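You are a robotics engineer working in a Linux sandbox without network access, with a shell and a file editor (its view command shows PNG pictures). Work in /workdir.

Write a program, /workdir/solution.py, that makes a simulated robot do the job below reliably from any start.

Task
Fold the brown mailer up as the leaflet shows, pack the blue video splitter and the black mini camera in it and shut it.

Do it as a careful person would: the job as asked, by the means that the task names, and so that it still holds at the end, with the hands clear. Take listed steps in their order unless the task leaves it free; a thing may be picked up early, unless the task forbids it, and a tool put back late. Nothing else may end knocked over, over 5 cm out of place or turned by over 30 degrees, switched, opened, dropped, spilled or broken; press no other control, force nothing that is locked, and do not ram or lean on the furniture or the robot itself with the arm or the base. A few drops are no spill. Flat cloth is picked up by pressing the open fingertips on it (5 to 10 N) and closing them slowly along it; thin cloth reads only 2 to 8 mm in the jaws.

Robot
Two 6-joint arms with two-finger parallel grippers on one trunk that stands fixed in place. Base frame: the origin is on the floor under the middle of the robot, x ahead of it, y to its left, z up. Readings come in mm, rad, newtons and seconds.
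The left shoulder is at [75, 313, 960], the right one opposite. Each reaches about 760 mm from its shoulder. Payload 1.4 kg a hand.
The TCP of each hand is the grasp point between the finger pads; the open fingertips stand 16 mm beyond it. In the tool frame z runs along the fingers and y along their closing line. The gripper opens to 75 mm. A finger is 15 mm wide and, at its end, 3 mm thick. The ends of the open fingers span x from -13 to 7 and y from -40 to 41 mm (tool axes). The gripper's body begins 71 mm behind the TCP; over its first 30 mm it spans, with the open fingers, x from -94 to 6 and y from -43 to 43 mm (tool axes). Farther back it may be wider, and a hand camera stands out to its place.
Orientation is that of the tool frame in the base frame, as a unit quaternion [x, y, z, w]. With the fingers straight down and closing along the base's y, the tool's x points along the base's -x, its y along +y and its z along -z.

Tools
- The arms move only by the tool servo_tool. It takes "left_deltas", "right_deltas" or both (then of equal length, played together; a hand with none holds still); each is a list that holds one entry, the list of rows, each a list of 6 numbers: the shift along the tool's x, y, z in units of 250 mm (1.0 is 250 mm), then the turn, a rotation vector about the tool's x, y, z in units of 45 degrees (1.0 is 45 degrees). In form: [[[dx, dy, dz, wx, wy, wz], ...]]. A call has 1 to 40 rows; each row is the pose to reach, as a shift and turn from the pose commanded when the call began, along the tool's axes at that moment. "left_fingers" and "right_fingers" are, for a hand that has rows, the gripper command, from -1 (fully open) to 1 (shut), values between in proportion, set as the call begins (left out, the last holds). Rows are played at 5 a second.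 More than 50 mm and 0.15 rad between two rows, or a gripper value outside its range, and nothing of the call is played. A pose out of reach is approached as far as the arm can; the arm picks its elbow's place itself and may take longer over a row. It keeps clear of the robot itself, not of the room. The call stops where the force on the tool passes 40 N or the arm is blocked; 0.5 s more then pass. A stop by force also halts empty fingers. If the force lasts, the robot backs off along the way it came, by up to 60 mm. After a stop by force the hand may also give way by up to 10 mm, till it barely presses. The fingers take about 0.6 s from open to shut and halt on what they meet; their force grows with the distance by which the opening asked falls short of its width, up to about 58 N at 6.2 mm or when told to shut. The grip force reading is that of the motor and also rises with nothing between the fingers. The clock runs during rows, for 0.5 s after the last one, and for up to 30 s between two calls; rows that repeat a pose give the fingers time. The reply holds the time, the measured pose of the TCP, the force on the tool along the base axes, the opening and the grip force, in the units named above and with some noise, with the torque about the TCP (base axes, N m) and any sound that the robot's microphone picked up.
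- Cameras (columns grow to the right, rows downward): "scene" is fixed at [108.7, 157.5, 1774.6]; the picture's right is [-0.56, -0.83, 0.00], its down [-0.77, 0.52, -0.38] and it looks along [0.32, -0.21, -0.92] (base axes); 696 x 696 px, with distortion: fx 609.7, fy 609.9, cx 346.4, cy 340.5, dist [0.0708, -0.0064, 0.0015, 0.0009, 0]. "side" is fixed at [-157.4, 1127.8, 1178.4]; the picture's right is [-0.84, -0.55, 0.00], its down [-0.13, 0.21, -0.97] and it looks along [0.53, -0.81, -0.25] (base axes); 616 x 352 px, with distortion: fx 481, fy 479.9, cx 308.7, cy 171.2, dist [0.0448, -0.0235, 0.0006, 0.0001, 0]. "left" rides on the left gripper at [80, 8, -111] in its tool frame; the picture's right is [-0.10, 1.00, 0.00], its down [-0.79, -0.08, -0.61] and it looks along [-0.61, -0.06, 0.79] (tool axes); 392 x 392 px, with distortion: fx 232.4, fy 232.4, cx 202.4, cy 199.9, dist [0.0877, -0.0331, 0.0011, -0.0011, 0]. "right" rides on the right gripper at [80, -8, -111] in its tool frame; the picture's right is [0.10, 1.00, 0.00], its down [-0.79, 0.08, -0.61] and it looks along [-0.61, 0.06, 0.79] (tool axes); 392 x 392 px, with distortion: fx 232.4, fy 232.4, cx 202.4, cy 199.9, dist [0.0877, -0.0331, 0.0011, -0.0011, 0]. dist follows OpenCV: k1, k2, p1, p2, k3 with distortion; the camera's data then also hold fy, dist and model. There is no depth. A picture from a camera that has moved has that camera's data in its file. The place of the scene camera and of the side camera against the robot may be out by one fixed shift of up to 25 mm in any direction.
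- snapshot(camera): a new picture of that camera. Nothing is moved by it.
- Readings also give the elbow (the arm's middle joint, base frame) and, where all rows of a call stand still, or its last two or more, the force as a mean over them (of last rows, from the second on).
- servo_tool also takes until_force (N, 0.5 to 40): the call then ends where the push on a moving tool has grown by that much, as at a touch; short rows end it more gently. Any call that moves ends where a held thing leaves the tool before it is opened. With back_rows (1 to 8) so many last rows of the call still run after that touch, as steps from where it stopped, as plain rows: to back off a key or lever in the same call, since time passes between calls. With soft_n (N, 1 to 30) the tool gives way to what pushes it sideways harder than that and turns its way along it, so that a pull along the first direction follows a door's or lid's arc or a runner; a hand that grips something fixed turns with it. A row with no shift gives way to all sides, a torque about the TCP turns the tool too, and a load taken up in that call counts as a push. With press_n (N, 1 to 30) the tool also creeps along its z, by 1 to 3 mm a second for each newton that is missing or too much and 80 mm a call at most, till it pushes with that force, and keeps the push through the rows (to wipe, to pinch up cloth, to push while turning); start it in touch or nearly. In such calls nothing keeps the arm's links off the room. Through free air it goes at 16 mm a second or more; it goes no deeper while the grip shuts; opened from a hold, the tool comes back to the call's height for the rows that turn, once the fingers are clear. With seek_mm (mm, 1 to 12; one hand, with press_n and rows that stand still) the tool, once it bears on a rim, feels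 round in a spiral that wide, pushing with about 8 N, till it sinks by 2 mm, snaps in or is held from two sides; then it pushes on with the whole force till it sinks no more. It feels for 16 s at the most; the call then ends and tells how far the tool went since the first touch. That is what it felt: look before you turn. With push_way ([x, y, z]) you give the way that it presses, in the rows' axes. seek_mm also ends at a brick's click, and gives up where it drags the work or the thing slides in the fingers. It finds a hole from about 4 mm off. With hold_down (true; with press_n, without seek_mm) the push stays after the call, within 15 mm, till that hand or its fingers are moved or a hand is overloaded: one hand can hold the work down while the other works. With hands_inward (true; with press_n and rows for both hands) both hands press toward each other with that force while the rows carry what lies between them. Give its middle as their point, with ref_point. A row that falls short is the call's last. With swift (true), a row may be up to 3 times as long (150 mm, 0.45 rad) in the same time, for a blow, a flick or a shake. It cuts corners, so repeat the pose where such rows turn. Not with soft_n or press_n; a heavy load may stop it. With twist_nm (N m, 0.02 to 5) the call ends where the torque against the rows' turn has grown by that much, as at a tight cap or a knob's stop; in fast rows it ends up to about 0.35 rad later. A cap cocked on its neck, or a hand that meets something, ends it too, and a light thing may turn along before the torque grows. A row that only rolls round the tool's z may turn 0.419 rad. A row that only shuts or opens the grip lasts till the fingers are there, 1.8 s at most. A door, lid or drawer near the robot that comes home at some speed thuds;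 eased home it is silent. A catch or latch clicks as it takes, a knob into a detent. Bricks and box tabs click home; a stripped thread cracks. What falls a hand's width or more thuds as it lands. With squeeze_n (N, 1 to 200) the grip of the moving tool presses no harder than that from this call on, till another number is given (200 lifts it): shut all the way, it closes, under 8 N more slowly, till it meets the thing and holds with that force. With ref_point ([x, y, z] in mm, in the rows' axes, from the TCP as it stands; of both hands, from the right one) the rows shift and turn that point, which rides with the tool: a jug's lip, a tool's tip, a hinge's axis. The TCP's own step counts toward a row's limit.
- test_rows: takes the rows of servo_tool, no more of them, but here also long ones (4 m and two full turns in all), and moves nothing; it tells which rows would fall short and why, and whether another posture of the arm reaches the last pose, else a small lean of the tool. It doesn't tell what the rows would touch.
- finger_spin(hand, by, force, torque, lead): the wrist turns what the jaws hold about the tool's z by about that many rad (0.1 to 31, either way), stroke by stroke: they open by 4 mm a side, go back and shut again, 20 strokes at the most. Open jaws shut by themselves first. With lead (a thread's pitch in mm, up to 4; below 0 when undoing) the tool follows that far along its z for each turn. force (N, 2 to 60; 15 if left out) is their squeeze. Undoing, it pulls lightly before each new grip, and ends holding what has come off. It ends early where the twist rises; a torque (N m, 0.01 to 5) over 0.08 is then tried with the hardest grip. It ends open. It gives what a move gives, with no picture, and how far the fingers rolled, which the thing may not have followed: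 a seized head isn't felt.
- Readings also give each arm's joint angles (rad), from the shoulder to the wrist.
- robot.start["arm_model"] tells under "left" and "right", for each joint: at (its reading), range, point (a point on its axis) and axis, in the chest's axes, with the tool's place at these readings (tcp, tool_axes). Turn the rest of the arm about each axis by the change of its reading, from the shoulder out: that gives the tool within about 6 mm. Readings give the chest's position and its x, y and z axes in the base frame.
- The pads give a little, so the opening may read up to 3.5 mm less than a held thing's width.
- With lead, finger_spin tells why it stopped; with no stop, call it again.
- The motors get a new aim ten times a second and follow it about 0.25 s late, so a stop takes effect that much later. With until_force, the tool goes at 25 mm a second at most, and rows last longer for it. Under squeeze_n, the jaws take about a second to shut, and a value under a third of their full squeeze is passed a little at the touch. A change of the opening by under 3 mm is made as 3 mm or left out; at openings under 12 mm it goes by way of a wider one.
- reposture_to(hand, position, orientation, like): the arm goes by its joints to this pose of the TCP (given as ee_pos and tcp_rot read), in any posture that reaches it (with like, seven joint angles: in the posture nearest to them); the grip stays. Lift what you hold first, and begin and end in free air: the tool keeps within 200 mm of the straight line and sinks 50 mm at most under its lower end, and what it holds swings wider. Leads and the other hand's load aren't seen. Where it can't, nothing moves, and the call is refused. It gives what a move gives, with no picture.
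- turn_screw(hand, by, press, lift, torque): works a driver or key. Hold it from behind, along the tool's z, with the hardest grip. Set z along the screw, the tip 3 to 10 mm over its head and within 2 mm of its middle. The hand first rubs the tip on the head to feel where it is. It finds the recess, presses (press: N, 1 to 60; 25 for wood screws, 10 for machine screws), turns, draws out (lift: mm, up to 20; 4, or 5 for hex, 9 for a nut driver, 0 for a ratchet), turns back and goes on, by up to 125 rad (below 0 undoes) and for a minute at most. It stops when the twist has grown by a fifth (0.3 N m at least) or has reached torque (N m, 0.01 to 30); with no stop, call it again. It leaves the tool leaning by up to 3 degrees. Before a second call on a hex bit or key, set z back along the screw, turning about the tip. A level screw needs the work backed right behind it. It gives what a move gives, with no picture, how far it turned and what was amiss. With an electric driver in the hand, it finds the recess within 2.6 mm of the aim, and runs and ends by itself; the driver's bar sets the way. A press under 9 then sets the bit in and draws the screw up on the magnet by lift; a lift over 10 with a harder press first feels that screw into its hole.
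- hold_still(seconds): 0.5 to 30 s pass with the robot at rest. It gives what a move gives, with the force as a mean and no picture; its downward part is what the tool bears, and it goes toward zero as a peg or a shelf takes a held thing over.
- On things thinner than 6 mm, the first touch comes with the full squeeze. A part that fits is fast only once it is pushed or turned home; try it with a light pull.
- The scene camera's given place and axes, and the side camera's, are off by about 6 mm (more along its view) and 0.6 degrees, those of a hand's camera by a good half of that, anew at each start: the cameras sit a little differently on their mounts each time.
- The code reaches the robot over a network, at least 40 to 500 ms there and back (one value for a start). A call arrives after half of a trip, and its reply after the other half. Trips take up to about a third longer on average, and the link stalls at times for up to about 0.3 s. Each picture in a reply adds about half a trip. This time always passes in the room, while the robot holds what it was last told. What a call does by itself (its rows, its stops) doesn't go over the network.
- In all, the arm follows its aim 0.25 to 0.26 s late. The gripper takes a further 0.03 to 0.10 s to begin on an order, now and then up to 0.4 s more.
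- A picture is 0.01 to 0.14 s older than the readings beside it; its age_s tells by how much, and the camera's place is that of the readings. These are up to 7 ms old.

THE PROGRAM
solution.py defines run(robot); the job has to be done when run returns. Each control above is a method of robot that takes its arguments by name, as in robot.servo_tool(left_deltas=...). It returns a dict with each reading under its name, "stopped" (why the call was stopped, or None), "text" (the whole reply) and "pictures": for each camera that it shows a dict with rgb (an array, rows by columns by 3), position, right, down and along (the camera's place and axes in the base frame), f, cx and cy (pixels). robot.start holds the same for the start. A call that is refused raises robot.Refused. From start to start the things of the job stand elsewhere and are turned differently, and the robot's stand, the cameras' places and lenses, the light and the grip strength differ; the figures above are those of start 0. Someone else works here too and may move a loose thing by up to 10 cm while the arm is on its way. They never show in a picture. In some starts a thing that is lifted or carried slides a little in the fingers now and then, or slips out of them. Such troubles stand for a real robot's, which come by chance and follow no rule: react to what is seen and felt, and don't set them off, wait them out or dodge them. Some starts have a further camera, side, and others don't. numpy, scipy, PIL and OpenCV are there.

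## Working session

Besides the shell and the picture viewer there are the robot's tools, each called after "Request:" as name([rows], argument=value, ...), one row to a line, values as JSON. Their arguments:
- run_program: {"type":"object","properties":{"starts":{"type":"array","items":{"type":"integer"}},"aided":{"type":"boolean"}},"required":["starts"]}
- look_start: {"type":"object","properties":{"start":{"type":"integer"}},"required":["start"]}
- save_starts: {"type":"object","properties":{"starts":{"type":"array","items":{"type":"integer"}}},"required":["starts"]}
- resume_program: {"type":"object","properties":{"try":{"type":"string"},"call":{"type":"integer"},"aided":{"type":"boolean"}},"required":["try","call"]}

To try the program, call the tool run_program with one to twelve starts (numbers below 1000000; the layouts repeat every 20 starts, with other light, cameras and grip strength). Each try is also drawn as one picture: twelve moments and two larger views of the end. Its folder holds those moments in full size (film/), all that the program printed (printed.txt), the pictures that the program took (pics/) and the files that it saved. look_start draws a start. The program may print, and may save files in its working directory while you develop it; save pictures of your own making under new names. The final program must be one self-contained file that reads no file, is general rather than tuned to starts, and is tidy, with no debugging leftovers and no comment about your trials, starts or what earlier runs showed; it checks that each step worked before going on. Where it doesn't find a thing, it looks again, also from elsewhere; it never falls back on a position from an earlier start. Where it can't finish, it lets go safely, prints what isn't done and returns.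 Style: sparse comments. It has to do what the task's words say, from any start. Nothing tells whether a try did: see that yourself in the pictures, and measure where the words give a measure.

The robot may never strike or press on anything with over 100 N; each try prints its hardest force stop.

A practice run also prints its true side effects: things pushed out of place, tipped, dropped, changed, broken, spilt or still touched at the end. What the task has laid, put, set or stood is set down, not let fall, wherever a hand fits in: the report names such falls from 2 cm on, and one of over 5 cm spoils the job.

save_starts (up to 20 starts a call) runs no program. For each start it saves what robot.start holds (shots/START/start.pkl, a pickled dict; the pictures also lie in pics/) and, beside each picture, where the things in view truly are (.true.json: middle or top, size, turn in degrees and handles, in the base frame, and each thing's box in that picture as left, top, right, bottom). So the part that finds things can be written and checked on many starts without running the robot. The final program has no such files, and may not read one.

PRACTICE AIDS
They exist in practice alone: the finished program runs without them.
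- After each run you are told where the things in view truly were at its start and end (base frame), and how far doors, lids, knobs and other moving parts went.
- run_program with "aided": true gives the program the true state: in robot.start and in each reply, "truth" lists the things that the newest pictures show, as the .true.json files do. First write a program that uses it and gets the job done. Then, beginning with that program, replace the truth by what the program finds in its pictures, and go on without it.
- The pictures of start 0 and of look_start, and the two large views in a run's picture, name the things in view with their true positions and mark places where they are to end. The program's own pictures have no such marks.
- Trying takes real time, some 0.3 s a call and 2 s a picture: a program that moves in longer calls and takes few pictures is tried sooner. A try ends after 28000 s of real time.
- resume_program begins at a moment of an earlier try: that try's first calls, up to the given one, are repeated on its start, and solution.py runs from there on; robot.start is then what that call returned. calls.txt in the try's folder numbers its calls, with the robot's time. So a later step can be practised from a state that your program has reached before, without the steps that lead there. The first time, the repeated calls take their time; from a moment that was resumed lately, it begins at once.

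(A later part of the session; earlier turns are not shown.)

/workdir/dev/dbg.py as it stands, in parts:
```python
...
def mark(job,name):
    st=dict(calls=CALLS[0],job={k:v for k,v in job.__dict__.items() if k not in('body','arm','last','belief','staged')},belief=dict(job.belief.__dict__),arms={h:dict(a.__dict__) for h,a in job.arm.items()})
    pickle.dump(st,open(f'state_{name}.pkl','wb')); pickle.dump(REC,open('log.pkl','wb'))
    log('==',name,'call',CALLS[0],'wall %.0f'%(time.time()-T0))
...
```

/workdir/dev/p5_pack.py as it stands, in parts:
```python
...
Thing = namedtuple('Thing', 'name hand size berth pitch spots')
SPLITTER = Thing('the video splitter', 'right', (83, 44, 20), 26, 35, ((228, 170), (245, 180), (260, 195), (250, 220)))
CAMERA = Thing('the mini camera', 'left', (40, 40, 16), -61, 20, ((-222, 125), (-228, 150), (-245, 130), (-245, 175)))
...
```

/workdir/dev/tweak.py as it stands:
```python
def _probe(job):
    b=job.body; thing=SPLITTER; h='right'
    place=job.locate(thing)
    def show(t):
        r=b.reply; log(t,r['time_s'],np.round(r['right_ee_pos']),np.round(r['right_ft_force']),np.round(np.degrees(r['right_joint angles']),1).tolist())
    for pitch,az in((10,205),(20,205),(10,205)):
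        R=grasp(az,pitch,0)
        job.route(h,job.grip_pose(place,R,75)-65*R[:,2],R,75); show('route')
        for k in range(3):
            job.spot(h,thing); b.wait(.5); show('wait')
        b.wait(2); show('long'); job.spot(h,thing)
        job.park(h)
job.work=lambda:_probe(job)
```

```bash
cd /workdir/dev && grep -E "^(route|wait|long) [0-9]|SPOT right" ../runs/045*/log.txt | sed 's/the video splitter//; s/true.*//' | cut -c1-130; sed -i "s/not in('body','arm','last','belief','staged')/not in('body','arm','last','belief','staged','work')/" dbg.py; : > tweak.py
```

```text
route 346.1 [ 549. -123.  818.] [-9. -3. -1.] [19.3, 63.8, 0.0, 43.3, 59.9, 86.9, -5.4]
  SPOT right   576,-139,23 0.92 0.89 0.76 
wait 347.6 [ 549. -124.  819.] [-6. -2. -0.] [19.3, 63.8, 0.0, 43.1, 60.1, 86.9, -5.4]
  SPOT right   558,-144,24 0.95 0.94 0.84 
wait 348.9 [ 549. -124.  819.] [-6. -2.  1.] [19.3, 63.8, 0.0, 43.1, 60.1, 86.9, -5.4]
  SPOT right   558,-144,25 0.96 0.94 0.84 
wait 350.3 [ 549. -124.  819.] [-6. -2. -1.] [19.3, 63.8, 0.0, 43.1, 60.1, 86.9, -5.4]
long 352.9 [ 549. -124.  819.] [-6. -2. -0.] [19.3, 63.8, 0.0, 43.0, 60.2, 86.9, -5.4]
  SPOT right   559,-144,24 0.96 0.94 0.84 
route 364.4 [ 547. -128.  830.] [-5. -1.  0.] [18.5, 47.3, 0.0, 73.3, 34.7, 85.4, -5.8]
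  SPOT right   556,-145,24 0.96 0.92 0.82 
wait 365.8 [ 547. -128.  830.] [-5. -2. -1.] [18.5, 47.3, 0.0, 73.3, 34.7, 85.4, -5.8]
  SPOT right   556,-144,24 0.96 0.92 0.82 
wait 367.2 [ 547. -128.  830.] [-4. -2.  0.] [18.5, 47.3, 0.0, 73.2, 34.7, 85.4, -5.8]
  SPOT right   556,-144,24 0.96 0.92 0.82 
wait 368.6 [ 547. -128.  830.] [-4. -1.  0.] [18.5, 47.4, 0.0, 73.2, 34.7, 85.4, -5.8]
long 371.2 [ 547. -128.  830.] [-3. -1. -1.] [18.5, 47.4, 0.0, 73.2, 34.7, 85.4, -5.8]
  SPOT right   556,-144,24 0.96 0.93 0.83 
route 382.3 [ 557. -122.  833.] [-10.  -3.  -1.] [19.1, 63.3, 0.0, 41.0, 60.7, 86.6, -5.4]
  SPOT right   590,-133,24 0.89 0.88 0.83 
wait 383.7 [ 556. -122.  834.] [-9. -2. -0.] [19.1, 63.4, 0.0, 40.6, 61.4, 86.6, -5.4]
  SPOT right   560,-143,24 0.97 0.95 0.92 
wait 385.1 [ 556. -122.  834.] [-9. -4. -0.] [19.1, 63.4, 0.0, 40.5, 61.4, 86.6, -5.4]
  SPOT right   560,-143,25 0.97 0.95 0.91 
wait 386.4 [ 556. -122.  834.] [-9. -4. -0.] [19.1, 63.4, 0.0, 40.5, 61.4, 86.6, -5.4]
long 389.1 [ 556. -122.  834.] [-8. -3. -1.] [19.1, 63.4, 0.0, 40.5, 61.4, 86.6, -5.4]
  SPOT right   559,-143,24 0.96 0.94 0.91 
```

```bash
cd /workdir/dev && wc -l p*.py dbg.py m8.py && cat mk.sh build.sh && cat p0_head.py p1_arm.py
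```

```text
    52 p0_head.py
   198 p1_arm.py
   298 p2_eye.py
   180 p3_base.py
   173 p3_job.py
   173 p3_old.py
   285 p4_fold.py
   226 p5_pack.py
   163 p6_lid.py
    45 p7_job.py
     5 pic.py
    81 dbg.py
    80 m8.py
  1959 total
#!/bin/sh
# mk.sh [NNN stage]
cd /workdir/dev; sh build.sh p4_fold.py p5_pack.py p6_lid.py p7_job.py dbg.py m8.py
if [ -n "$1" ]; then sed -i "s/^RESUME=None/RESUME=('$1','$2')/" ../solution.py; grep "^== $2 " ../runs/$1_*/log.txt; fi
cd /workdir/dev; cat p0_head.py p1_arm.py p2_eye.py p3_base.py "$@" > ../solution.py
import re
from collections import namedtuple
from contextlib import suppress
from itertools import product

import cv2
import numpy as np
from scipy.optimize import least_squares, minimize
from scipy.spatial.transform import Rotation as Rot

HANDS = ('left', 'right')
SIGN = {'left': 1, 'right': -1}
DOWN = np.diag([-1., 1, -1])
TIP = np.array([0., 0, 16])
TABLE = 740.


class Failed(Exception):
    """The job cannot be finished."""


class Upset(Exception):
    """A step has to begin anew."""


def vec(*a):
    return np.array(a, float)


def ex(w):
    return Rot.from_rotvec(w).as_matrix()


def rv(R):
    return Rot.from_matrix(R).as_rotvec()


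def rx(a):
    c, s = np.cos(np.radians(a)), np.sin(np.radians(a))
    return np.array([[1, 0, 0], [0, c, -s], [0, s, c]])


def ry(a):
    c, s = np.cos(np.radians(a)), np.sin(np.radians(a))
    return np.array([[c, 0, s], [0, 1, 0], [-s, 0, c]])


def rz(a):
    c, s = np.cos(np.radians(a)), np.sin(np.radians(a))
    return np.array([[c, -s, 0], [s, c, 0], [0, 0, 1]])


# ---------------------------------------------------------------- arms

LOW = vec(-2.583, -1.536, 0.035, -1.536, 0.035, -2.059)
HIGH = vec(3.019, 2.059, 3.054, 1.536, 3.107, 2.059)
STIFF = vec(80, 80, 80, 10, 10, 10) * 1000           # N mm per rad
DEAD = np.radians([.25, .72, .48, .4, .3, .33])      # joint friction, as an angle
WRIST = vec(-44, 0, -166.3)


def fk(hand, q):
    """Fingertip, orientation, joint points and joint axes."""
    s, d = SIGN[hand], np.degrees(q)
    foot = vec(60, 300 * s, 960)
    R = rz(-s * d[0])
    across, shoulder = R[:, 1], foot + R @ (20, 0, 0)
    R = R @ ry(d[1])
    elbow = shoulder + R @ (0, 0, 264)
    R = R @ ry(d[2] - 90)
    knuckle = elbow + R @ (245, 0, 60)
    R = R @ ry(d[3] - 90)
    wrist, fifth = knuckle + R @ (0, 0, -74), s * R[:, 0]
    R = R @ rx(s * (d[4] - 90)) @ rz(s * d[5])
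    axes = np.array([(0, 0, -s), across, across, across, fifth, s * R[:, 2]])
    R = R @ DOWN
    return wrist + R @ (TIP - WRIST), R, np.array([foot, shoulder, elbow, knuckle, wrist, wrist]), axes


def ik(hand, tip, R):
    """Joint angles and how far they stay from their ends (rad)."""
    s = SIGN[hand]
    w = tip + R @ (WRIST - TIP) - (60, 300 * s, 960)
    azimuth = np.arctan2(w[1], w[0])
    M = rz(-np.degrees(azimuth)) @ R @ DOWN
    pitch, yaw, roll = np.arctan2(M[0, 2], M[2, 2]), -np.arcsin(np.clip(M[1, 2], -1, 1)), np.arctan2(M[1, 0], M[1, 1])
    x, z = np.hypot(w[0], w[1]) - 20 + 74 * np.sin(pitch), w[2] + 74 * np.cos(pitch)
    fore = np.hypot(245, 60)
    c = (x * x + z * z - 264 ** 2 - fore ** 2) / (2 * 264 * fore)
    bend = np.arccos(np.clip(c, -1, 1))
    q2 = np.arctan2(x, z) - np.arctan2(fore * np.sin(bend), 264 + fore * np.cos(bend))
    q3 = bend + np.arctan2(60, 245)
    q = vec(-s * azimuth, q2, q3, pitch + np.pi - q2 - q3, np.pi / 2 + s * yaw, s * roll)
    return q, min((q - LOW).min(), (HIGH - q).min(), (1 - c) * 5)


def jacobian(hand, q):
    tip, _, points, axes = fk(hand, q)
    return np.c_[np.cross(axes, tip - points), axes].T


def between(a, b, share):
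    return a[0] + (b[0] - a[0]) * share, a[1] @ ex(rv(a[1].T @ b[1]) * share)


class Arm:
    """One arm: turns wanted fingertip poses and pushes into commands for its soft joints."""

    def __init__(self, hand, reply):
        self.hand, self.offset, self.slack = hand, np.zeros(6), np.zeros(3)
        self.read(reply)
        self.halt()
        self.lose(0, 0)

    def pose(self, q):
        tip, R = fk(self.hand, q + self.offset)[:2]
        return tip + self.slack, R

    def read(self, reply):
        R = Rot.from_quat(reply[self.hand + '_tcp_rot']).as_matrix()
        self.q = ik(self.hand, np.array(reply[self.hand + '_ee_pos']) + R @ TIP, R)[0]
        self.tip, self.R = self.pose(self.q)
        self.force = np.array(reply[self.hand + '_ft_force'], float)
        self.width, self.grip = reply[self.hand + '_gripper_width'], reply[self.hand + '_grasp_force']

    def halt(self):
        self.aim, self.q_aim, self.drag = (self.tip, self.R, np.zeros(6)), self.q, np.zeros(6)

    def lever(self):
        """How a shift and turn of the base frame moves the tool."""
        return np.block([[np.eye(3), np.cross(np.eye(3), self.tip).T], [np.zeros((3, 3)), np.eye(3)]])

    def spread(self, shift, turn):
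        back = np.linalg.inv(self.lever())
        return back @ np.diag(np.repeat((shift, turn), 3) ** 2) @ back.T

    def lose(self, shift, turn, sent=None):
        """The command has jumped to about this pose, or else the measured one."""
        self.sent, self.doubt = sent or fk(self.hand, self.q)[:2], self.spread(shift, turn)

    def anchor(self):
        """Hanging free, the arm shows where its command truly is."""
        if not self.aim[2].any():
            (p, R), (p0, R0), H = fk(self.hand, self.q)[:2], fk(self.hand, self.q_aim)[:2], self.lever()
            if np.linalg.norm(p - p0) > 18:
                self.doubt = self.doubt + self.spread(20, .06)
            gain = self.doubt @ H.T @ np.linalg.inv(H @ self.doubt @ H.T + np.diag(np.repeat((2.2, .008), 3) ** 2))
            shift, turn = np.split(gain @ np.r_[p - p0, rv(R @ R0.T)], 2)
            self.doubt = self.doubt - gain @ H @ self.doubt
            self.sent = ex(turn) @ (self.sent[0] - p) + p + shift + np.cross(turn, p), ex(turn) @ self.sent[1]

    def correct(self, error):
        self.offset, self.slack = np.radians(error[:6]), error[6:9].copy()
        self.tip, self.R = self.pose(self.q)
        self.aim = (*self.pose(self.q_aim), self.aim[2])

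    def plan(self, way, step, turn):
        """Wanted (tip, R, push) for every row."""
        rows, (p0, R0, f0) = [], self.aim
        for p, R, f, *own in way:
            w, f = rv(R0.T @ R), np.r_[f, 0, 0, 0][:6]
            n = max(np.linalg.norm(p - p0) / (own[0] if own else step), np.linalg.norm(w) / turn,
                    np.linalg.norm((f - f0)[:3]) / 5, 1)
            n = int(np.ceil(n - 1e-3))
            rows += [(p0 + (p - p0) * k / n, R0 @ ex(w * k / n), f0 + (f - f0) * k / n) for k in range(1, n + 1)]
            p0, R0, f0 = p, R, f
        return rows

    def command(self, row):
        q = np.clip(ik(self.hand, row[0] - self.slack, row[1])[0] - self.offset, LOW + .07, HIGH - .07)
        self.drag = np.clip(self.drag + (q - self.q_aim) / np.radians(.15), -1, 1)
        self.aim, self.q_aim = row, q
        q = q + DEAD * self.drag + jacobian(self.hand, q).T @ row[2] / STIFF
        return fk(self.hand, np.clip(q, LOW + .07, HIGH - .07))[:2]

    def delta(self, pose, since):
        (p, R), (p0, R0) = pose, since
        return np.r_[R0.T @ (p - R @ TIP - p0 + R0 @ TIP) / 250, rv(R0.T @ R) / (np.pi / 4)]


class Body:
    def __init__(self, robot):
        self.robot, self.reply = robot, robot.start
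        self.arm = {h: Arm(h, robot.start) for h in HANDS}
        self.clicks, self.slackened = 0, []

    def take(self, reply):
        self.reply = reply
        for arm in self.arm.values():
            arm.read(reply)

    def move(self, ways, jaws=None, step=42, turn=.12, rest=0, **options):
        """Plays ways of (tip, R, push) for one hand or both."""
        while self.slackened:
            arm = self.arm[self.slackened.pop()]
            held, arm.aim = arm.aim, (*arm.aim[:2], np.zeros(6))
            if held[2].any():
                self.move({arm.hand: [held]})
        ways = {**{h: [self.arm[h].aim] for h in jaws or {}}, **ways}
        rows = {h: self.arm[h].plan(way, step, turn) for h, way in ways.items()}
        rows = {h: [self.arm[h].aim] + r + r[-1:] * (max(map(len, rows.values())) + rest - len(r)) for h, r in rows.items()}
        played = [(0, {h: self.arm[h].sent for h in rows})]
        for k in range(1, max(map(len, rows.values()))):
            last, now = played[-1][1], {h: self.arm[h].command(rows[h][k]) for h in rows}
            d = np.array([self.arm[h].delta(now[h], last[h]) for h in rows])
            n = int(max(np.linalg.norm(d[:, :3], axis=1).max() / .19, np.linalg.norm(d[:, 3:], axis=1).max() / .18)) + 1
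            played += [(k, {h: between(last[h], now[h], j / n) for h in rows}) for j in range(1, n + 1)]
        for first in range(0, len(played) - 1, 40):
            part, args = played[first:first + 41], dict(options)
            for h in rows:
                arm = self.arm[h]
                args[h + '_deltas'] = [[arm.delta(row[h], arm.sent).tolist() for _, row in part[1:]]]
                if jaws and h in jaws:
                    args[h + '_fingers'] = float(np.clip(1 - jaws[h] / 37.5, -1, 1))
                arm.sent = part[-1][1][h]
            self.take(self.robot.servo_tool(**args))
            text = self.reply['text']
            self.clicks += text.count('click')
            if self.reply['stopped']:
                self.slackened = [h for h in HANDS if h not in rows]
                for h, arm in self.arm.items():
                    arm.lose(4, .015)
                    if h in rows:
                        arm.halt()
                row = re.search(r'stopped in row (\d+).*left the tool', text)
                if not row:
                    raise Upset
                k = part[min(int(row[1]), len(part) - 1)][0]
                return self.move({h: r[min(k, len(r) - 1 - rest):len(r) - rest] for h, r in rows.items()},
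                                 jaws, step, turn, rest, **options)
            short = re.search(r'(\w+) hand out of reach.*row (\d+): .*short by ([\d.]+) mm', text)
            if short:
                return self.give_up(rows, *part[min(int(short[2]), len(part) - 1) - 1:][:2], short[1], float(short[3]))

    def give_up(self, rows, reached, barred, hand, short):
        """The robot ended the call between these two rows, at the end of its reach or to keep clear of itself."""
        share = np.clip(1 - short / (np.linalg.norm(barred[1][hand][0] - reached[1][hand][0]) + .1), 0, 1)
        for h, way in rows.items():
            self.arm[h].command(way[min(reached[0], barred[0] - 1)])
            self.arm[h].lose(6, .03, between(reached[1][h], barred[1][h], share))
        if any(np.linalg.norm(way[-1][0] - self.arm[h].aim[0]) > 12 for h, way in rows.items()):
            raise Upset

    def wait(self, seconds):
        self.take(self.robot.hold_still(seconds=seconds))

    def look(self, camera):
        return self.robot.snapshot(camera=camera)['pictures'][camera]
```

```bash
cd /workdir/dev && cat p2_eye.py p3_base.py
```

```text
# ---------------------------------------------------------------- the mailer's shape

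U, V, Z = np.eye(3)
CARD = 3.


def blank():
    """Each panel: parent, the way it lies from its crease, and its outline, which begins with that crease."""
    wall = lambda s: [(-105, 59 * s), (105, 59 * s), (105, 127 * s), (-105, 127 * s)]
    corner = [(92, 285), (89.5, 293.5), (84, 300), (75, 303)]
    panels = {'base': (None, V, [(-108.5, -59), (108.5, -59), (108.5, 59), (-108.5, 59)]),
              'front': ('base', -V, wall(-1)), 'back': ('base', V, wall(1)),
              'lid': ('back', V, [(-97, 127), (97, 127), (97, 241.3), (-97, 241.3)]),
              'flap': ('lid', V, [(-92, 241.3), (92, 241.3)] + corner + [(-u, v) for u, v in corner[::-1]])}
    for h, s in (('left', -1), ('right', 1)):
        put = lambda points, t=1: [(u * s, v * t) for u, v in points]
        ear = [(105, 125.5), (105, 62), (155, 62), (159, 66), (159, 110), (133, 124)]
        panels[h + ' front ear'] = ('front', s * U, put(ear, -1))
        panels[h + ' back ear'] = ('back', s * U, put(ear))
        panels[h + ' wing'] = ('lid', s * U, put([(97, 235), (97, 130), (112, 133), (128, 143), (143, 158.5), (156, 179), (156, 214)]))
        panels[h + ' outer'] = ('base', s * U, put([(108.5, 59.4), (108.5, -59.4), (176.3, -59.4), (176.3, 59.4)]))
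        panels[h + ' top'] = (h + ' outer', s * U, put([(176.3, 55), (176.3, -55), (183.1, -55), (183.1, 55)]))
        panels[h + ' inner'] = (h + ' top', s * U, put([(183.1, 55), (183.1, -55), (249.5, -54), (249.5, 54)]))
    return {k: (parent, way, np.array([(u, v, CARD / 2) for u, v in outline])) for k, (parent, way, outline) in panels.items()}


PANELS = blank()
NAMES = list(PANELS)
SLOTS = [np.array([(s * u, t * v, CARD / 2) for u, v in ((99.5, 20), (104, 20), (104, 43), (99.5, 43))])
         for s in (-1, 1) for t in (-1, 1)]


def hinged(folds):
    """Turn and shift of each panel from its place in the flat blank."""
    poses = {}
    for a, (name, (parent, way, outline)) in zip(folds, PANELS.items()):
        R, t = poses[parent] if parent else (np.eye(3), np.zeros(3))
        fold = rx(a * way[1]) if way[1] else ry(-a * way[0])
        poses[name] = R @ fold, t + R @ (outline[0] - fold @ outline[0])
    return np.array([p[0] for p in poses.values()]), np.array([p[1] for p in poses.values()])


def sides(outline):
    """Start, end and outward normal of each side of a convex outline."""
    a, b = outline, np.roll(outline, -1, 0)
    n = np.cross(b - a, Z) / np.linalg.norm(b - a, axis=1)[:, None]
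    return a, b, n * np.sign(((a - outline.mean(0)) * n).sum(1))[:, None]


def inside(outline, points, margin=0.):
    a, _, n = sides(outline)
    return (points @ n.T - (a * n).sum(1)).max(-1) < margin


def marks(gap=5.):
    """Points along all edges: panel, place, outward normal, and the panel that folds there (-1 on a cut edge)."""
    rows = []
    for k, (name, (parent, _, outline)) in enumerate(PANELS.items()):
        for shape, sign in [(outline, 1)] + [(slot, -1) for slot in SLOTS if not parent]:
            for a, b, n in zip(*sides(shape)):
                count = round(np.linalg.norm(b - a) / gap)
                for p in a + (b - a) * (np.arange(count)[:, None] + .5) / max(count, 1):
                    joined = [j for j, other in enumerate(PANELS.values()) if j != k and inside(other[2], p + .5 * n)]
                    if not (name == 'front' and abs(p[0]) < 12 and p[1] < -100):
                        rows.append((k, p, sign * n, max(k, joined[0]) if joined else -1))
    return [np.array(column) for column in zip(*rows)]


OWNER, PLACE, OUTWARD, CREASE = marks()


# ---------------------------------------------------------------- seeing

class View:
    """A picture and the camera that took it."""

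    def __init__(self, picture):
        self.eye = np.array(picture['position'], float)
        self.axes = Rot.from_matrix(np.array([picture[k] for k in ('right', 'down', 'along')]).T).as_matrix()
        self.focal, self.middle = vec(picture['f'], picture.get('fy', picture['f'])), vec(picture['cx'], picture['cy'])
        self.dist = np.array(picture.get('dist', [0] * 5), float)
        self.rgb = cv2.GaussianBlur(picture['rgb'].astype(np.float32), (0, 0), .7)
        self.size = vec(*self.rgb.shape[1::-1])
        self.light = np.log(self.rgb.mean(2) + 8)
        self.warm = np.log((self.rgb[..., 0] + 8) / (self.rgb[..., 2] + 8))
        top = self.rgb.max(2)
        self.dark = top < .3 * np.percentile(top, 92)
        solid = cv2.morphologyEx(self.dark.astype(np.uint8), cv2.MORPH_OPEN, np.ones((7, 7)))
        self.hidden = cv2.dilate(solid, np.ones((9, 9))).astype(np.float32)
        self.tone = np.percentile(self.warm[self.hidden == 0], 85)

    def project(self, points, eye=None, axes=None):
        d = (points - (self.eye if eye is None else eye)) @ (self.axes if axes is None else axes)
        depth = np.maximum(d[..., 2], .3 * np.linalg.norm(d, axis=-1))
        x, y = d[..., 0] / depth, d[..., 1] / depth
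        k1, k2, p1, p2 = self.dist[:4]
        r = np.minimum(x * x + y * y, 1.8)
        s = 1 + k1 * r + k2 * r * r
        return self.middle + self.focal * np.stack([x * s + 2 * p1 * x * y + p2 * (r + 2 * x * x),
                                                    y * s + p1 * (r + 2 * y * y) + 2 * p2 * x * y], -1)

    def ground(self, pixel, z, eye, axes):
        ray = axes @ np.r_[cv2.undistortPoints(((pixel - self.middle) / self.focal)[None, None], np.eye(3), self.dist).ravel(), 1]
        return eye + ray * (z - eye[2]) / min(ray[2], -.01)

    def sample(self, image, pixels, border=0):
        p = pixels.astype(np.float32)
        return cv2.remap(image, p[..., 0], p[..., 1], cv2.INTER_LINEAR, borderValue=border)

    def table_end(self, eye, axes):
        """The y at which the bright table top ends on the right, or None."""
        x, y = np.meshgrid(np.arange(300, 640, 8.), np.arange(-100, -460, -3.), indexing='ij')
        pixels = self.project(np.stack([x, y, np.full(x.shape, TABLE)], -1), eye, axes)
        bright = self.sample(self.rgb.mean(2), np.clip(pixels, 0, self.size - 1))
        drop = np.median(bright[:, :-4] - bright[:, 4:], 0) / np.median(bright[:, :10])
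        return y[0, 2 + drop.argmax()] if drop.max() > .25 else None

    def fingertip(self, guess):
        x, y = int(guess[0]) - 16, int(guess[1]) - 14
        patch = cv2.resize(self.rgb[y:y + 36, x:x + 33].max(2), None, fx=4, fy=4, interpolation=cv2.INTER_CUBIC)
        mask = (patch < np.percentile(patch, (8, 70)).mean()).astype(np.uint8)
        mask = cv2.morphologyEx(mask, cv2.MORPH_OPEN, cv2.getStructuringElement(cv2.MORPH_ELLIPSE, (13, 13)))
        count, label = cv2.connectedComponents(mask)
        rows, columns = np.nonzero(label == np.bincount(label[-1], minlength=count + 1)[1:].argmax() + 1)
        near = (rows > rows.min(initial=999) + 4) & (rows < rows.min(initial=999) + 16)
        return vec(x + (columns[near].mean() + .5) / 4 - .5, y + rows.min() / 4 - .5) if near.any() else vec(0, 0)

    def edges(self, folds, eye, axes):
        """The marks in sight from eye, in the mailer's frame, and what lies round each."""
        R, t = hinged(folds)
        face = np.sign(((eye - t) * R[:, :, 2]).sum(1) - CARD / 2)
        flat = PLACE + Z * CARD / 2 * face[OWNER, None]
        points = np.einsum('nij,nj->ni', R[OWNER], flat) + t[OWNER]
        outward = np.einsum('nij,nj->ni', R[OWNER], OUTWARD)
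        sight = points - eye
        far = np.linalg.norm(sight, axis=1)
        pixels = self.project(points, eye, axes)
        k = np.flatnonzero((np.abs(np.r_[folds, 90])[CREASE] > 35) & (np.abs((sight * R[OWNER, :, 2]).sum(1)) > .1 * far)
                           & ((pixels > 4) & (pixels < self.size - 5)).all(1))
        covered, backed = np.zeros((2, len(k)), bool)
        rays = np.array([sight[k] + 2.5 * outward[k], sight[k] - 2.5 * outward[k]])
        for j, (_, _, outline) in enumerate(PANELS.values()):
            origin, way = (eye - t[j]) @ R[j], rays @ R[j]
            s = (CARD / 2 - origin[2]) / np.where(np.abs(way[..., 2]) < 1e-6, 1e-6, way[..., 2])
            hit = inside(outline, origin + s[..., None] * way) & (OWNER[k] != j) & (s > 0)
            covered |= hit[1] & (s[1] < 1) | hit[0] & (s[0] < 1 - 8 / far[k])
            backed |= hit[0]
        k, backed = k[~covered], backed[~covered]
        along = self.project(points[k] + np.cross(R[OWNER[k], :, 2], outward[k]), eye, axes) - pixels[k]
        normal = along[:, ::-1] * (1, -1) / (np.linalg.norm(along, axis=1)[:, None] + 1e-9)
        normal *= np.sign(((self.project(points[k] + outward[k], eye, axes) - pixels[k]) * normal).sum(1))[:, None]
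        cut = (CREASE[k] < 0) & ((sight[k] * outward[k]).sum(1) < -.15 * far[k])
        return Edges(k, flat[k], points[k], pixels[k], normal, backed, cut)

    def response(self, edges, span):
        """How much each place along each mark's normal looks like the end of a card face."""
        steps = np.arange(-span - 2, span + 2.1, .5)
        line = edges.pixels[:, None] + steps[:, None] * edges.normal[:, None]
        side = edges.normal[:, None, ::-1] * (1, -1)
        light, warm = (sum(self.sample(image, line + k * side) for k in (-1.2, 0, 1.2)) / 3 for image in (self.light, self.warm))
        dim, pale = light[:, 1:-7] - light[:, 7:-1], warm[:, 1:-7] - warm[:, 7:-1]
        brown = np.clip((np.maximum(warm[:, :-8], warm[:, 1:-7]) - self.tone + .42) / .2, 0, 1)
        value = np.where(edges.cut[:, None], np.maximum(dim, 0) / .5 + pale / .6, np.where(edges.backed[:, None], dim / .25, pale / .3))
        value = np.maximum(value, -dim / .25 * edges.backed[:, None])
        clear = self.sample(self.hidden, line, 1) < .1
        clear = clear[:, :-8] & clear[:, 8:]
        return steps[4:-4], np.tanh(np.maximum(value, 0)) * brown * clear, clear, brown


Edges = namedtuple('Edges', 'number flat points pixels normal backed cut')
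POSE, FOLDS = slice(0, 3), slice(33, 33 + len(NAMES))
ERRORS = {'scene': slice(3, 9), 'left': slice(9, 21), 'right': slice(21, 33)}
SLACK = vec(1.5, 1.5, 1.5, .4, .4, .4)


class Belief:
    """The mailer's place and folds, and the errors of the scene camera and the arms, with their covariance."""

    def __init__(self):
        arm = np.r_[.8, 1.2, 1.5, 2.2, 1.8, 2.5, SLACK]
        self.P = np.diag(np.r_[9, 9, 3, 14, 14, 16, .8, .8, .8, arm, arm, np.full(len(NAMES), .1)] ** 2)
        self.x = np.zeros(len(self.P))
        self.mount = {h: vec(80, 8 * SIGN[h], -111) for h in HANDS}

    def frame(self, x=None):
        x = self.x if x is None else x
        return vec(x[0], x[1], TABLE), rz(x[2])

    def fold(self, name):
        return self.x[FOLDS][NAMES.index(name)]

    def expect(self, folds, doubt=6):
        for name, angle in folds.items():
            self.reset(FOLDS.start + NAMES.index(name), angle, doubt)

    def reset(self, k, value, doubt):
        self.x[k], self.P[k], self.P[:, k] = value, 0, 0
        self.P[k, k] = np.diag(doubt ** 2) if isinstance(k, slice) else doubt ** 2

    def stir(self, shift, turn):
        self.P[POSE, POSE] += np.diag(vec(shift, shift, turn) ** 2)
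        self.P[FOLDS, FOLDS] += np.diag(np.where(np.abs(self.x[FOLDS]) > 5, 1.5, .1))

    def camera(self, view, name, q, x):
        """The camera's place and axes in the base frame."""
        error = x[ERRORS[name]]
        tilt = ex(np.radians(error[-3:]))
        if name == 'scene':
            return view.eye + error[:3], tilt @ view.axes
        tip, R = fk(name, q + np.radians(error[:6]))[:2]
        return tip + error[6:9] + tilt @ R @ (self.mount[name] - TIP), tilt @ R @ fk(name, q)[1].T @ view.axes

    def relative(self, view, name, q, x):
        (origin, turn), (eye, axes) = self.frame(x), self.camera(view, name, q, x)
        return turn.T @ (eye - origin), turn.T @ axes

    def gauge(self, view, h, q, width):
        """Finds where a hand's camera sits from its open fingertips."""
        axes = fk(h, q)[1].T @ view.axes
        tips = np.array([(6.6, s * (width / 2 + 1.9), 16) for s in (-1, 1)])
        seen = np.array([view.fingertip(p) for p in view.project(tips, self.mount[h], axes)])
        found = least_squares(lambda eye: (view.project(tips, eye, axes) - seen).ravel(), self.mount[h])
        good = np.abs(found.fun).max() < 1 and np.linalg.norm(found.x - self.mount[h]) < 14
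        if good:
            self.mount[h] = found.x
        return good

    def match(self, view, name, q, x):
        """Fits the edges from the guess x: the state, its covariance, and which marks were found and which in the open."""
        used = np.r_[POSE, ERRORS[name], FOLDS]
        prior, P = np.linalg.inv(self.P), self.P

        def image(x, edges):
            R, t = hinged(x[FOLDS])
            k = OWNER[edges.number]
            return view.project(np.einsum('nij,nj->ni', R[k], edges.flat) + t[k], *self.relative(view, name, q, x))

        for share in (1, .55, .3, .15, .08):
            edges = view.edges(x[FOLDS], *self.relative(view, name, q, x))
            if len(edges.number) < 12:
                return self.x, self.P, edges.number[:0], edges.number
            J = np.zeros((len(edges.number), len(x)))
            for k in used:
                J[:, k] = ((image(x + np.eye(len(x))[k] * .01, edges) - edges.pixels) * edges.normal).sum(1) * 100
            doubt = np.clip(np.sqrt(((J @ self.P) * J).sum(1)), 0, 14) * share
            steps, value, clear, _ = view.response(edges, int(2 * doubt.max()) + 3)
            move = np.zeros(len(x))
            for narrow in (1.2, .9, .7, .55, .45):
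                width = np.hypot(doubt * narrow, 1.1)
                like = value ** 3 * np.exp(-.5 * ((steps - (J @ move)[:, None]) / width[:, None]) ** 2)
                total = like.sum(1)
                weight = .3 * total / (total + .25) / (1.8 + .15 * width ** 2)
                P = np.linalg.inv(prior + J.T @ (J * weight[:, None]))
                move = P @ (J.T @ (weight * (like * steps).sum(1) / (total + 1e-9)) + prior @ (self.x - x))
            x = x + move
        near = np.abs(steps - (J @ move)[:, None]) <= 1.5
        return x, P, edges.number[(value * near).max(1) > .35], edges.number[(clear & near).any(1)]

    def sweep(self, view, name, q, shift, turn, best=3):
        """The likeliest places of the mailer within this shift and turn of the believed one."""
        edges = view.edges(self.x[FOLDS], *self.relative(view, name, q, self.x))
        keep = np.flatnonzero(~edges.backed)
        keep = keep[::len(keep) // 130 + 1]
        if len(keep) < 10:
            return []
        eye, axes = self.camera(view, name, q, self.x)
        step = max(shift / 22, 3)
        scale = view.focal[0] / np.linalg.norm(eye - self.frame()[0]) * step
        warm = cv2.GaussianBlur(np.clip(view.warm, view.tone - .4, view.tone), (0, 0), max(scale * .5, 1))
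        grid = np.arange(-shift, shift + 1, step)
        shifts = np.stack(np.meshgrid(grid, grid, [0]), -1).reshape(-1, 3)
        guesses = []
        for a in np.arange(-turn, turn + .1, step / 2.5):
            points = edges.points[keep] @ rz(self.x[2] + a).T + self.frame()[0]
            pixels = view.project(points + shifts[:, None], eye, axes)
            c, s = np.cos(np.radians(a)), np.sin(np.radians(a))
            across = edges.normal[keep] @ vec((c, -s), (s, c)) * (scale * .8 + 1)
            step_down = view.sample(warm, pixels - across) - view.sample(warm, pixels + across)
            score = (np.clip(step_down, -.1, .3) * (view.sample(view.hidden, pixels, 1) < .5)).sum(1)
            guesses.append((score.max(), *shifts[score.argmax(), :2], a))
        chosen = []
        for _, *move in sorted(guesses, reverse=True):
            if all(np.abs((np.array(move) - other) * (1, 1, 2.5)).max() > 2.5 * step for other in chosen):
                chosen.append(np.array(move))
        return [self.x + np.r_[move, np.zeros(len(self.x) - 3)] for move in chosen[:best]]

    def scan(self, view, name, q, x, panel, angles):
        """The angle of this panel's fold that explains the picture best, and by what lead over distant ones."""
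        x, seat, k, scores = x.copy(), self.relative(view, name, q, x), NAMES.index(panel), []
        for x[FOLDS.start + k] in angles:
            edges = view.edges(x[FOLDS], *seat)
            _, value, clear, brown = view.response(edges, 2) if len(edges.number) else np.zeros((4, 0, 1))
            score = value.max(1) - (1.35 - brown.max(1) - .15 * edges.backed) * clear.any(1)
            scores.append(score[CREASE[edges.number] != k].sum())
        best = np.argmax(scores + 4 * np.exp(-.5 * ((angles - self.fold(panel)) / 12) ** 2))
        return angles[best], scores[best] - max(np.array(scores)[np.abs(angles - angles[best]) > 14], default=0)


# ---------------------------------------------------------------- looking and moving in the mailer's frame

SIDE = {'left': -1, 'right': 1}
OTHER = {'left': 'right', 'right': 'left'}
NONE = np.zeros(3)
PARK = {h: vec(200, 470 * SIGN[h], 985) for h in HANDS}
READY = {h: vec(250, 200 * SIGN[h], 985) for h in HANDS}


def stance(h, yaw=0, front=0, out=0):
    """Hand orientation in the mailer's frame: its camera turned from the front outward, leaning to the front and outward."""
    s = SIDE[h]
    return ry(s * out) @ rx(front) @ rz(s * yaw - 90) @ np.diag([1., -1, -1])


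def spoke(way, angle):
    return way * np.cos(np.radians(angle)) + Z * np.sin(np.radians(angle))


class Worker:
    def __init__(self, robot):
        self.body, self.belief = Body(robot), Belief()
        self.arm = self.body.arm

    def world(self, p, O, f=NONE, *own):
        origin, turn = self.belief.frame()
        return (origin + turn @ np.array(p, float), turn @ O, (np.reshape(f, (-1, 3)) @ turn.T).ravel(), *own)

    def local(self, p):
        origin, turn = self.belief.frame()
        return (p - origin) @ turn

    def tip(self, h):
        return self.local(self.arm[h].tip)

    def aim(self, h):
        return self.local(self.arm[h].aim[0]), self.belief.frame()[1].T @ self.arm[h].aim[1]

    def go(self, ways, jaws=None, **options):
        return self.body.move({h: [self.world(*w) for w in way] for h, way in ways.items()}, jaws, **options)

    def lean(self, h, points, yaw=0, out=0, least=0):
        """The least lean to the front at which the hand reaches all these points."""
        margin = lambda front: min(ik(h, *self.world(p, stance(h, yaw, front, out))[:2])[1] for p in points)
        leans = range(least, 56, 4)
        return next((a for a in leans if margin(a) > .12), max(leans, key=margin))

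    def up(self, h, z=100):
        p, O = self.aim(h)
        return [((p[0], p[1], max(z, p[2])), O)]

    def see(self, name, shift=0, turn=0, view=None):
        """Takes a picture and fits the mailer to it, allowing for this much shift and turn."""
        belief = self.belief
        view = view or View(self.body.look(name))
        q = self.arm[name].q if name in HANDS else None
        if name in HANDS:
            self.arm[name].anchor()
            belief.reset(slice(ERRORS[name].stop - 6, ERRORS[name].stop), 0, SLACK)
        belief.stir(min(shift, 6) + .5, min(turn, 3) + .3)
        good = lambda fit: len(fit[2]) > max(40, .6 * len(fit[3]))
        fit = belief.match(view, name, q, belief.x)
        if not good(fit) or shift > 6:
            kept, spread = belief.x, belief.P.copy()
            belief.stir(8, 3)
            for guess in belief.sweep(view, name, q, max(shift, 40), max(turn, 14)):
                belief.x = guess
                fit = max(fit, belief.match(view, name, q, guess), key=lambda f: len(f[2]) - 8 * (f is not fit))
            belief.x, belief.P = kept, spread
        self.last = (view, name, q, fit)
        if good(fit):
            belief.x, belief.P = fit[:2]
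            for h in HANDS:
                self.arm[h].correct(belief.x[ERRORS[h]])
        return good(fit)

    def check(self, h):
        """Looks from a hand before it touches the mailer, which must be about where it was."""
        before = self.belief.x[POSE].copy()
        if not (self.see(h, 3, 1) or self.see('scene', 110, 25)) or np.abs((self.belief.x[POSE] - before) * (1, 1, 2)).max() > 25:
            raise Upset

    def measure(self, name, panel, low, high):
        """The angle of a fold that may lie anywhere in this range."""
        belief, view = self.belief, View(self.body.look(name))
        self.see(name, 5, 2, view)
        q = self.arm[name].q if name in HANDS else None
        angle, self.lead = belief.scan(view, name, q, belief.x, panel, np.arange(low, high + 1, 3.))
        belief.expect({panel: angle}, 3)
        if not self.see(name, view=view) and name in HANDS:
            self.see('scene', 110, 25)
            return self.measure('scene', panel, low, high)
        return belief.fold(panel)

    def choose(self, h, panels, states):
        """Looks from a hand, and fits the one of these sets of angles that explains the picture best."""
        belief, view = self.belief, View(self.body.look(h))
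        belief.stir(3, 1)

        def agreement(folds):
            belief.expect(folds)
            _, _, found, in_sight = belief.match(view, h, self.arm[h].q, belief.x)
            return 2 * len(found) - len(in_sight)
        belief.expect(max((dict(zip(panels, state)) for state in states), key=agreement))
        if not self.see(h, 3, 1, view):
            self.see('scene', 110, 25)
            raise Upset
        return [belief.fold(panel) for panel in panels]

    def unpark(self, *hands):
        parked = [h for h in hands if np.linalg.norm(self.arm[h].tip - PARK[h]) < 30]
        if parked:
            self.body.move({h: [(READY[h], DOWN, NONE)] for h in parked})

    def survey(self):
        self.body.move({h: [(PARK[h], DOWN, NONE)] for h in HANDS}, {h: 75 for h in HANDS}, rest=1)
        scene = View(self.body.look('scene'))
        for camera in ('scene', 'scene', 'left', 'right'):
            if camera in HANDS:
                self.unpark(*HANDS)
            self.belief.reset(POSE, (370, 0, -90), vec(30, 30, 5))
            if self.see(camera, 180, 60):
                break
        else:
            raise Failed('the mailer was not found')
        for h in HANDS:
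            s = SIDE[h]
            self.unpark(h)
            O = stance(h, 0, self.lean(h, [(85 * s, 15, 150)]), 0)
            self.go({h: [((85 * s, 15, 150), O)]}, rest=1)
            view = View(self.body.look(h))
            self.belief.gauge(view, h, self.arm[h].q, self.arm[h].width)
            if not self.see(h, view=view):
                self.see('scene', 110, 25)
            if h == 'left':
                self.go({h: [((-150, 30, 150), stance(h, 0, 10, 5))]})
        self.edge = scene.table_end(*self.belief.camera(scene, 'scene', None, self.belief.x)) or self.belief.x[1] - 300
        return True

    def rise(self, *hands, z=110):
        low = [h for h in hands if self.aim(h)[0][2] < z - 30]
        if low:
            self.go({h: self.up(h, z) for h in low})

    def back_off(self, *hands):
        """Takes the load off these hands, frees what they pinch and draws them back."""
        for h in hands:
            self.arm[h].halt()
        loose = {h: max(self.arm[h].width + 8, 30) for h in hands if self.arm[h].width > 1 and not self.holds(h)}
        self.go({h: [self.aim(h)] for h in hands}, loose, rest=3)
        self.go({h: [(self.aim(h)[0] - 30 * self.aim(h)[1][:, 2], self.aim(h)[1])] for h in hands}, step=20)
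        self.go({h: [(self.up(h, 120)[0][0] + 20 * Z, self.aim(h)[1])] for h in hands}, step=25, rest=1)

    def insist(self, what, step, *hands, tries=4):
        """Repeats a step until it reports success."""
        upset = False
        for _ in range(tries):
            try:
                if upset:
                    self.back_off(*hands)
                upset = False
                if step():
                    return
            except Upset:
                upset = True
        raise Failed(what)

    def holds(self, h):
        return 15 < self.arm[h].width < 56 and self.arm[h].grip > 15

    def pinch(self, h, least=1):
        self.go({}, {h: 0}, rest=3)
        if not least < self.arm[h].width < least + 8:
            self.go({}, {h: 40}, rest=2)
            raise Upset

    def pressing(self, u, v, O, force):
        return [((u, v, 100), O), ((u, v, 22), O), ((u, v, 6), O, NONE, 8), ((u, v, 3), O, -force * Z, 8)]
```

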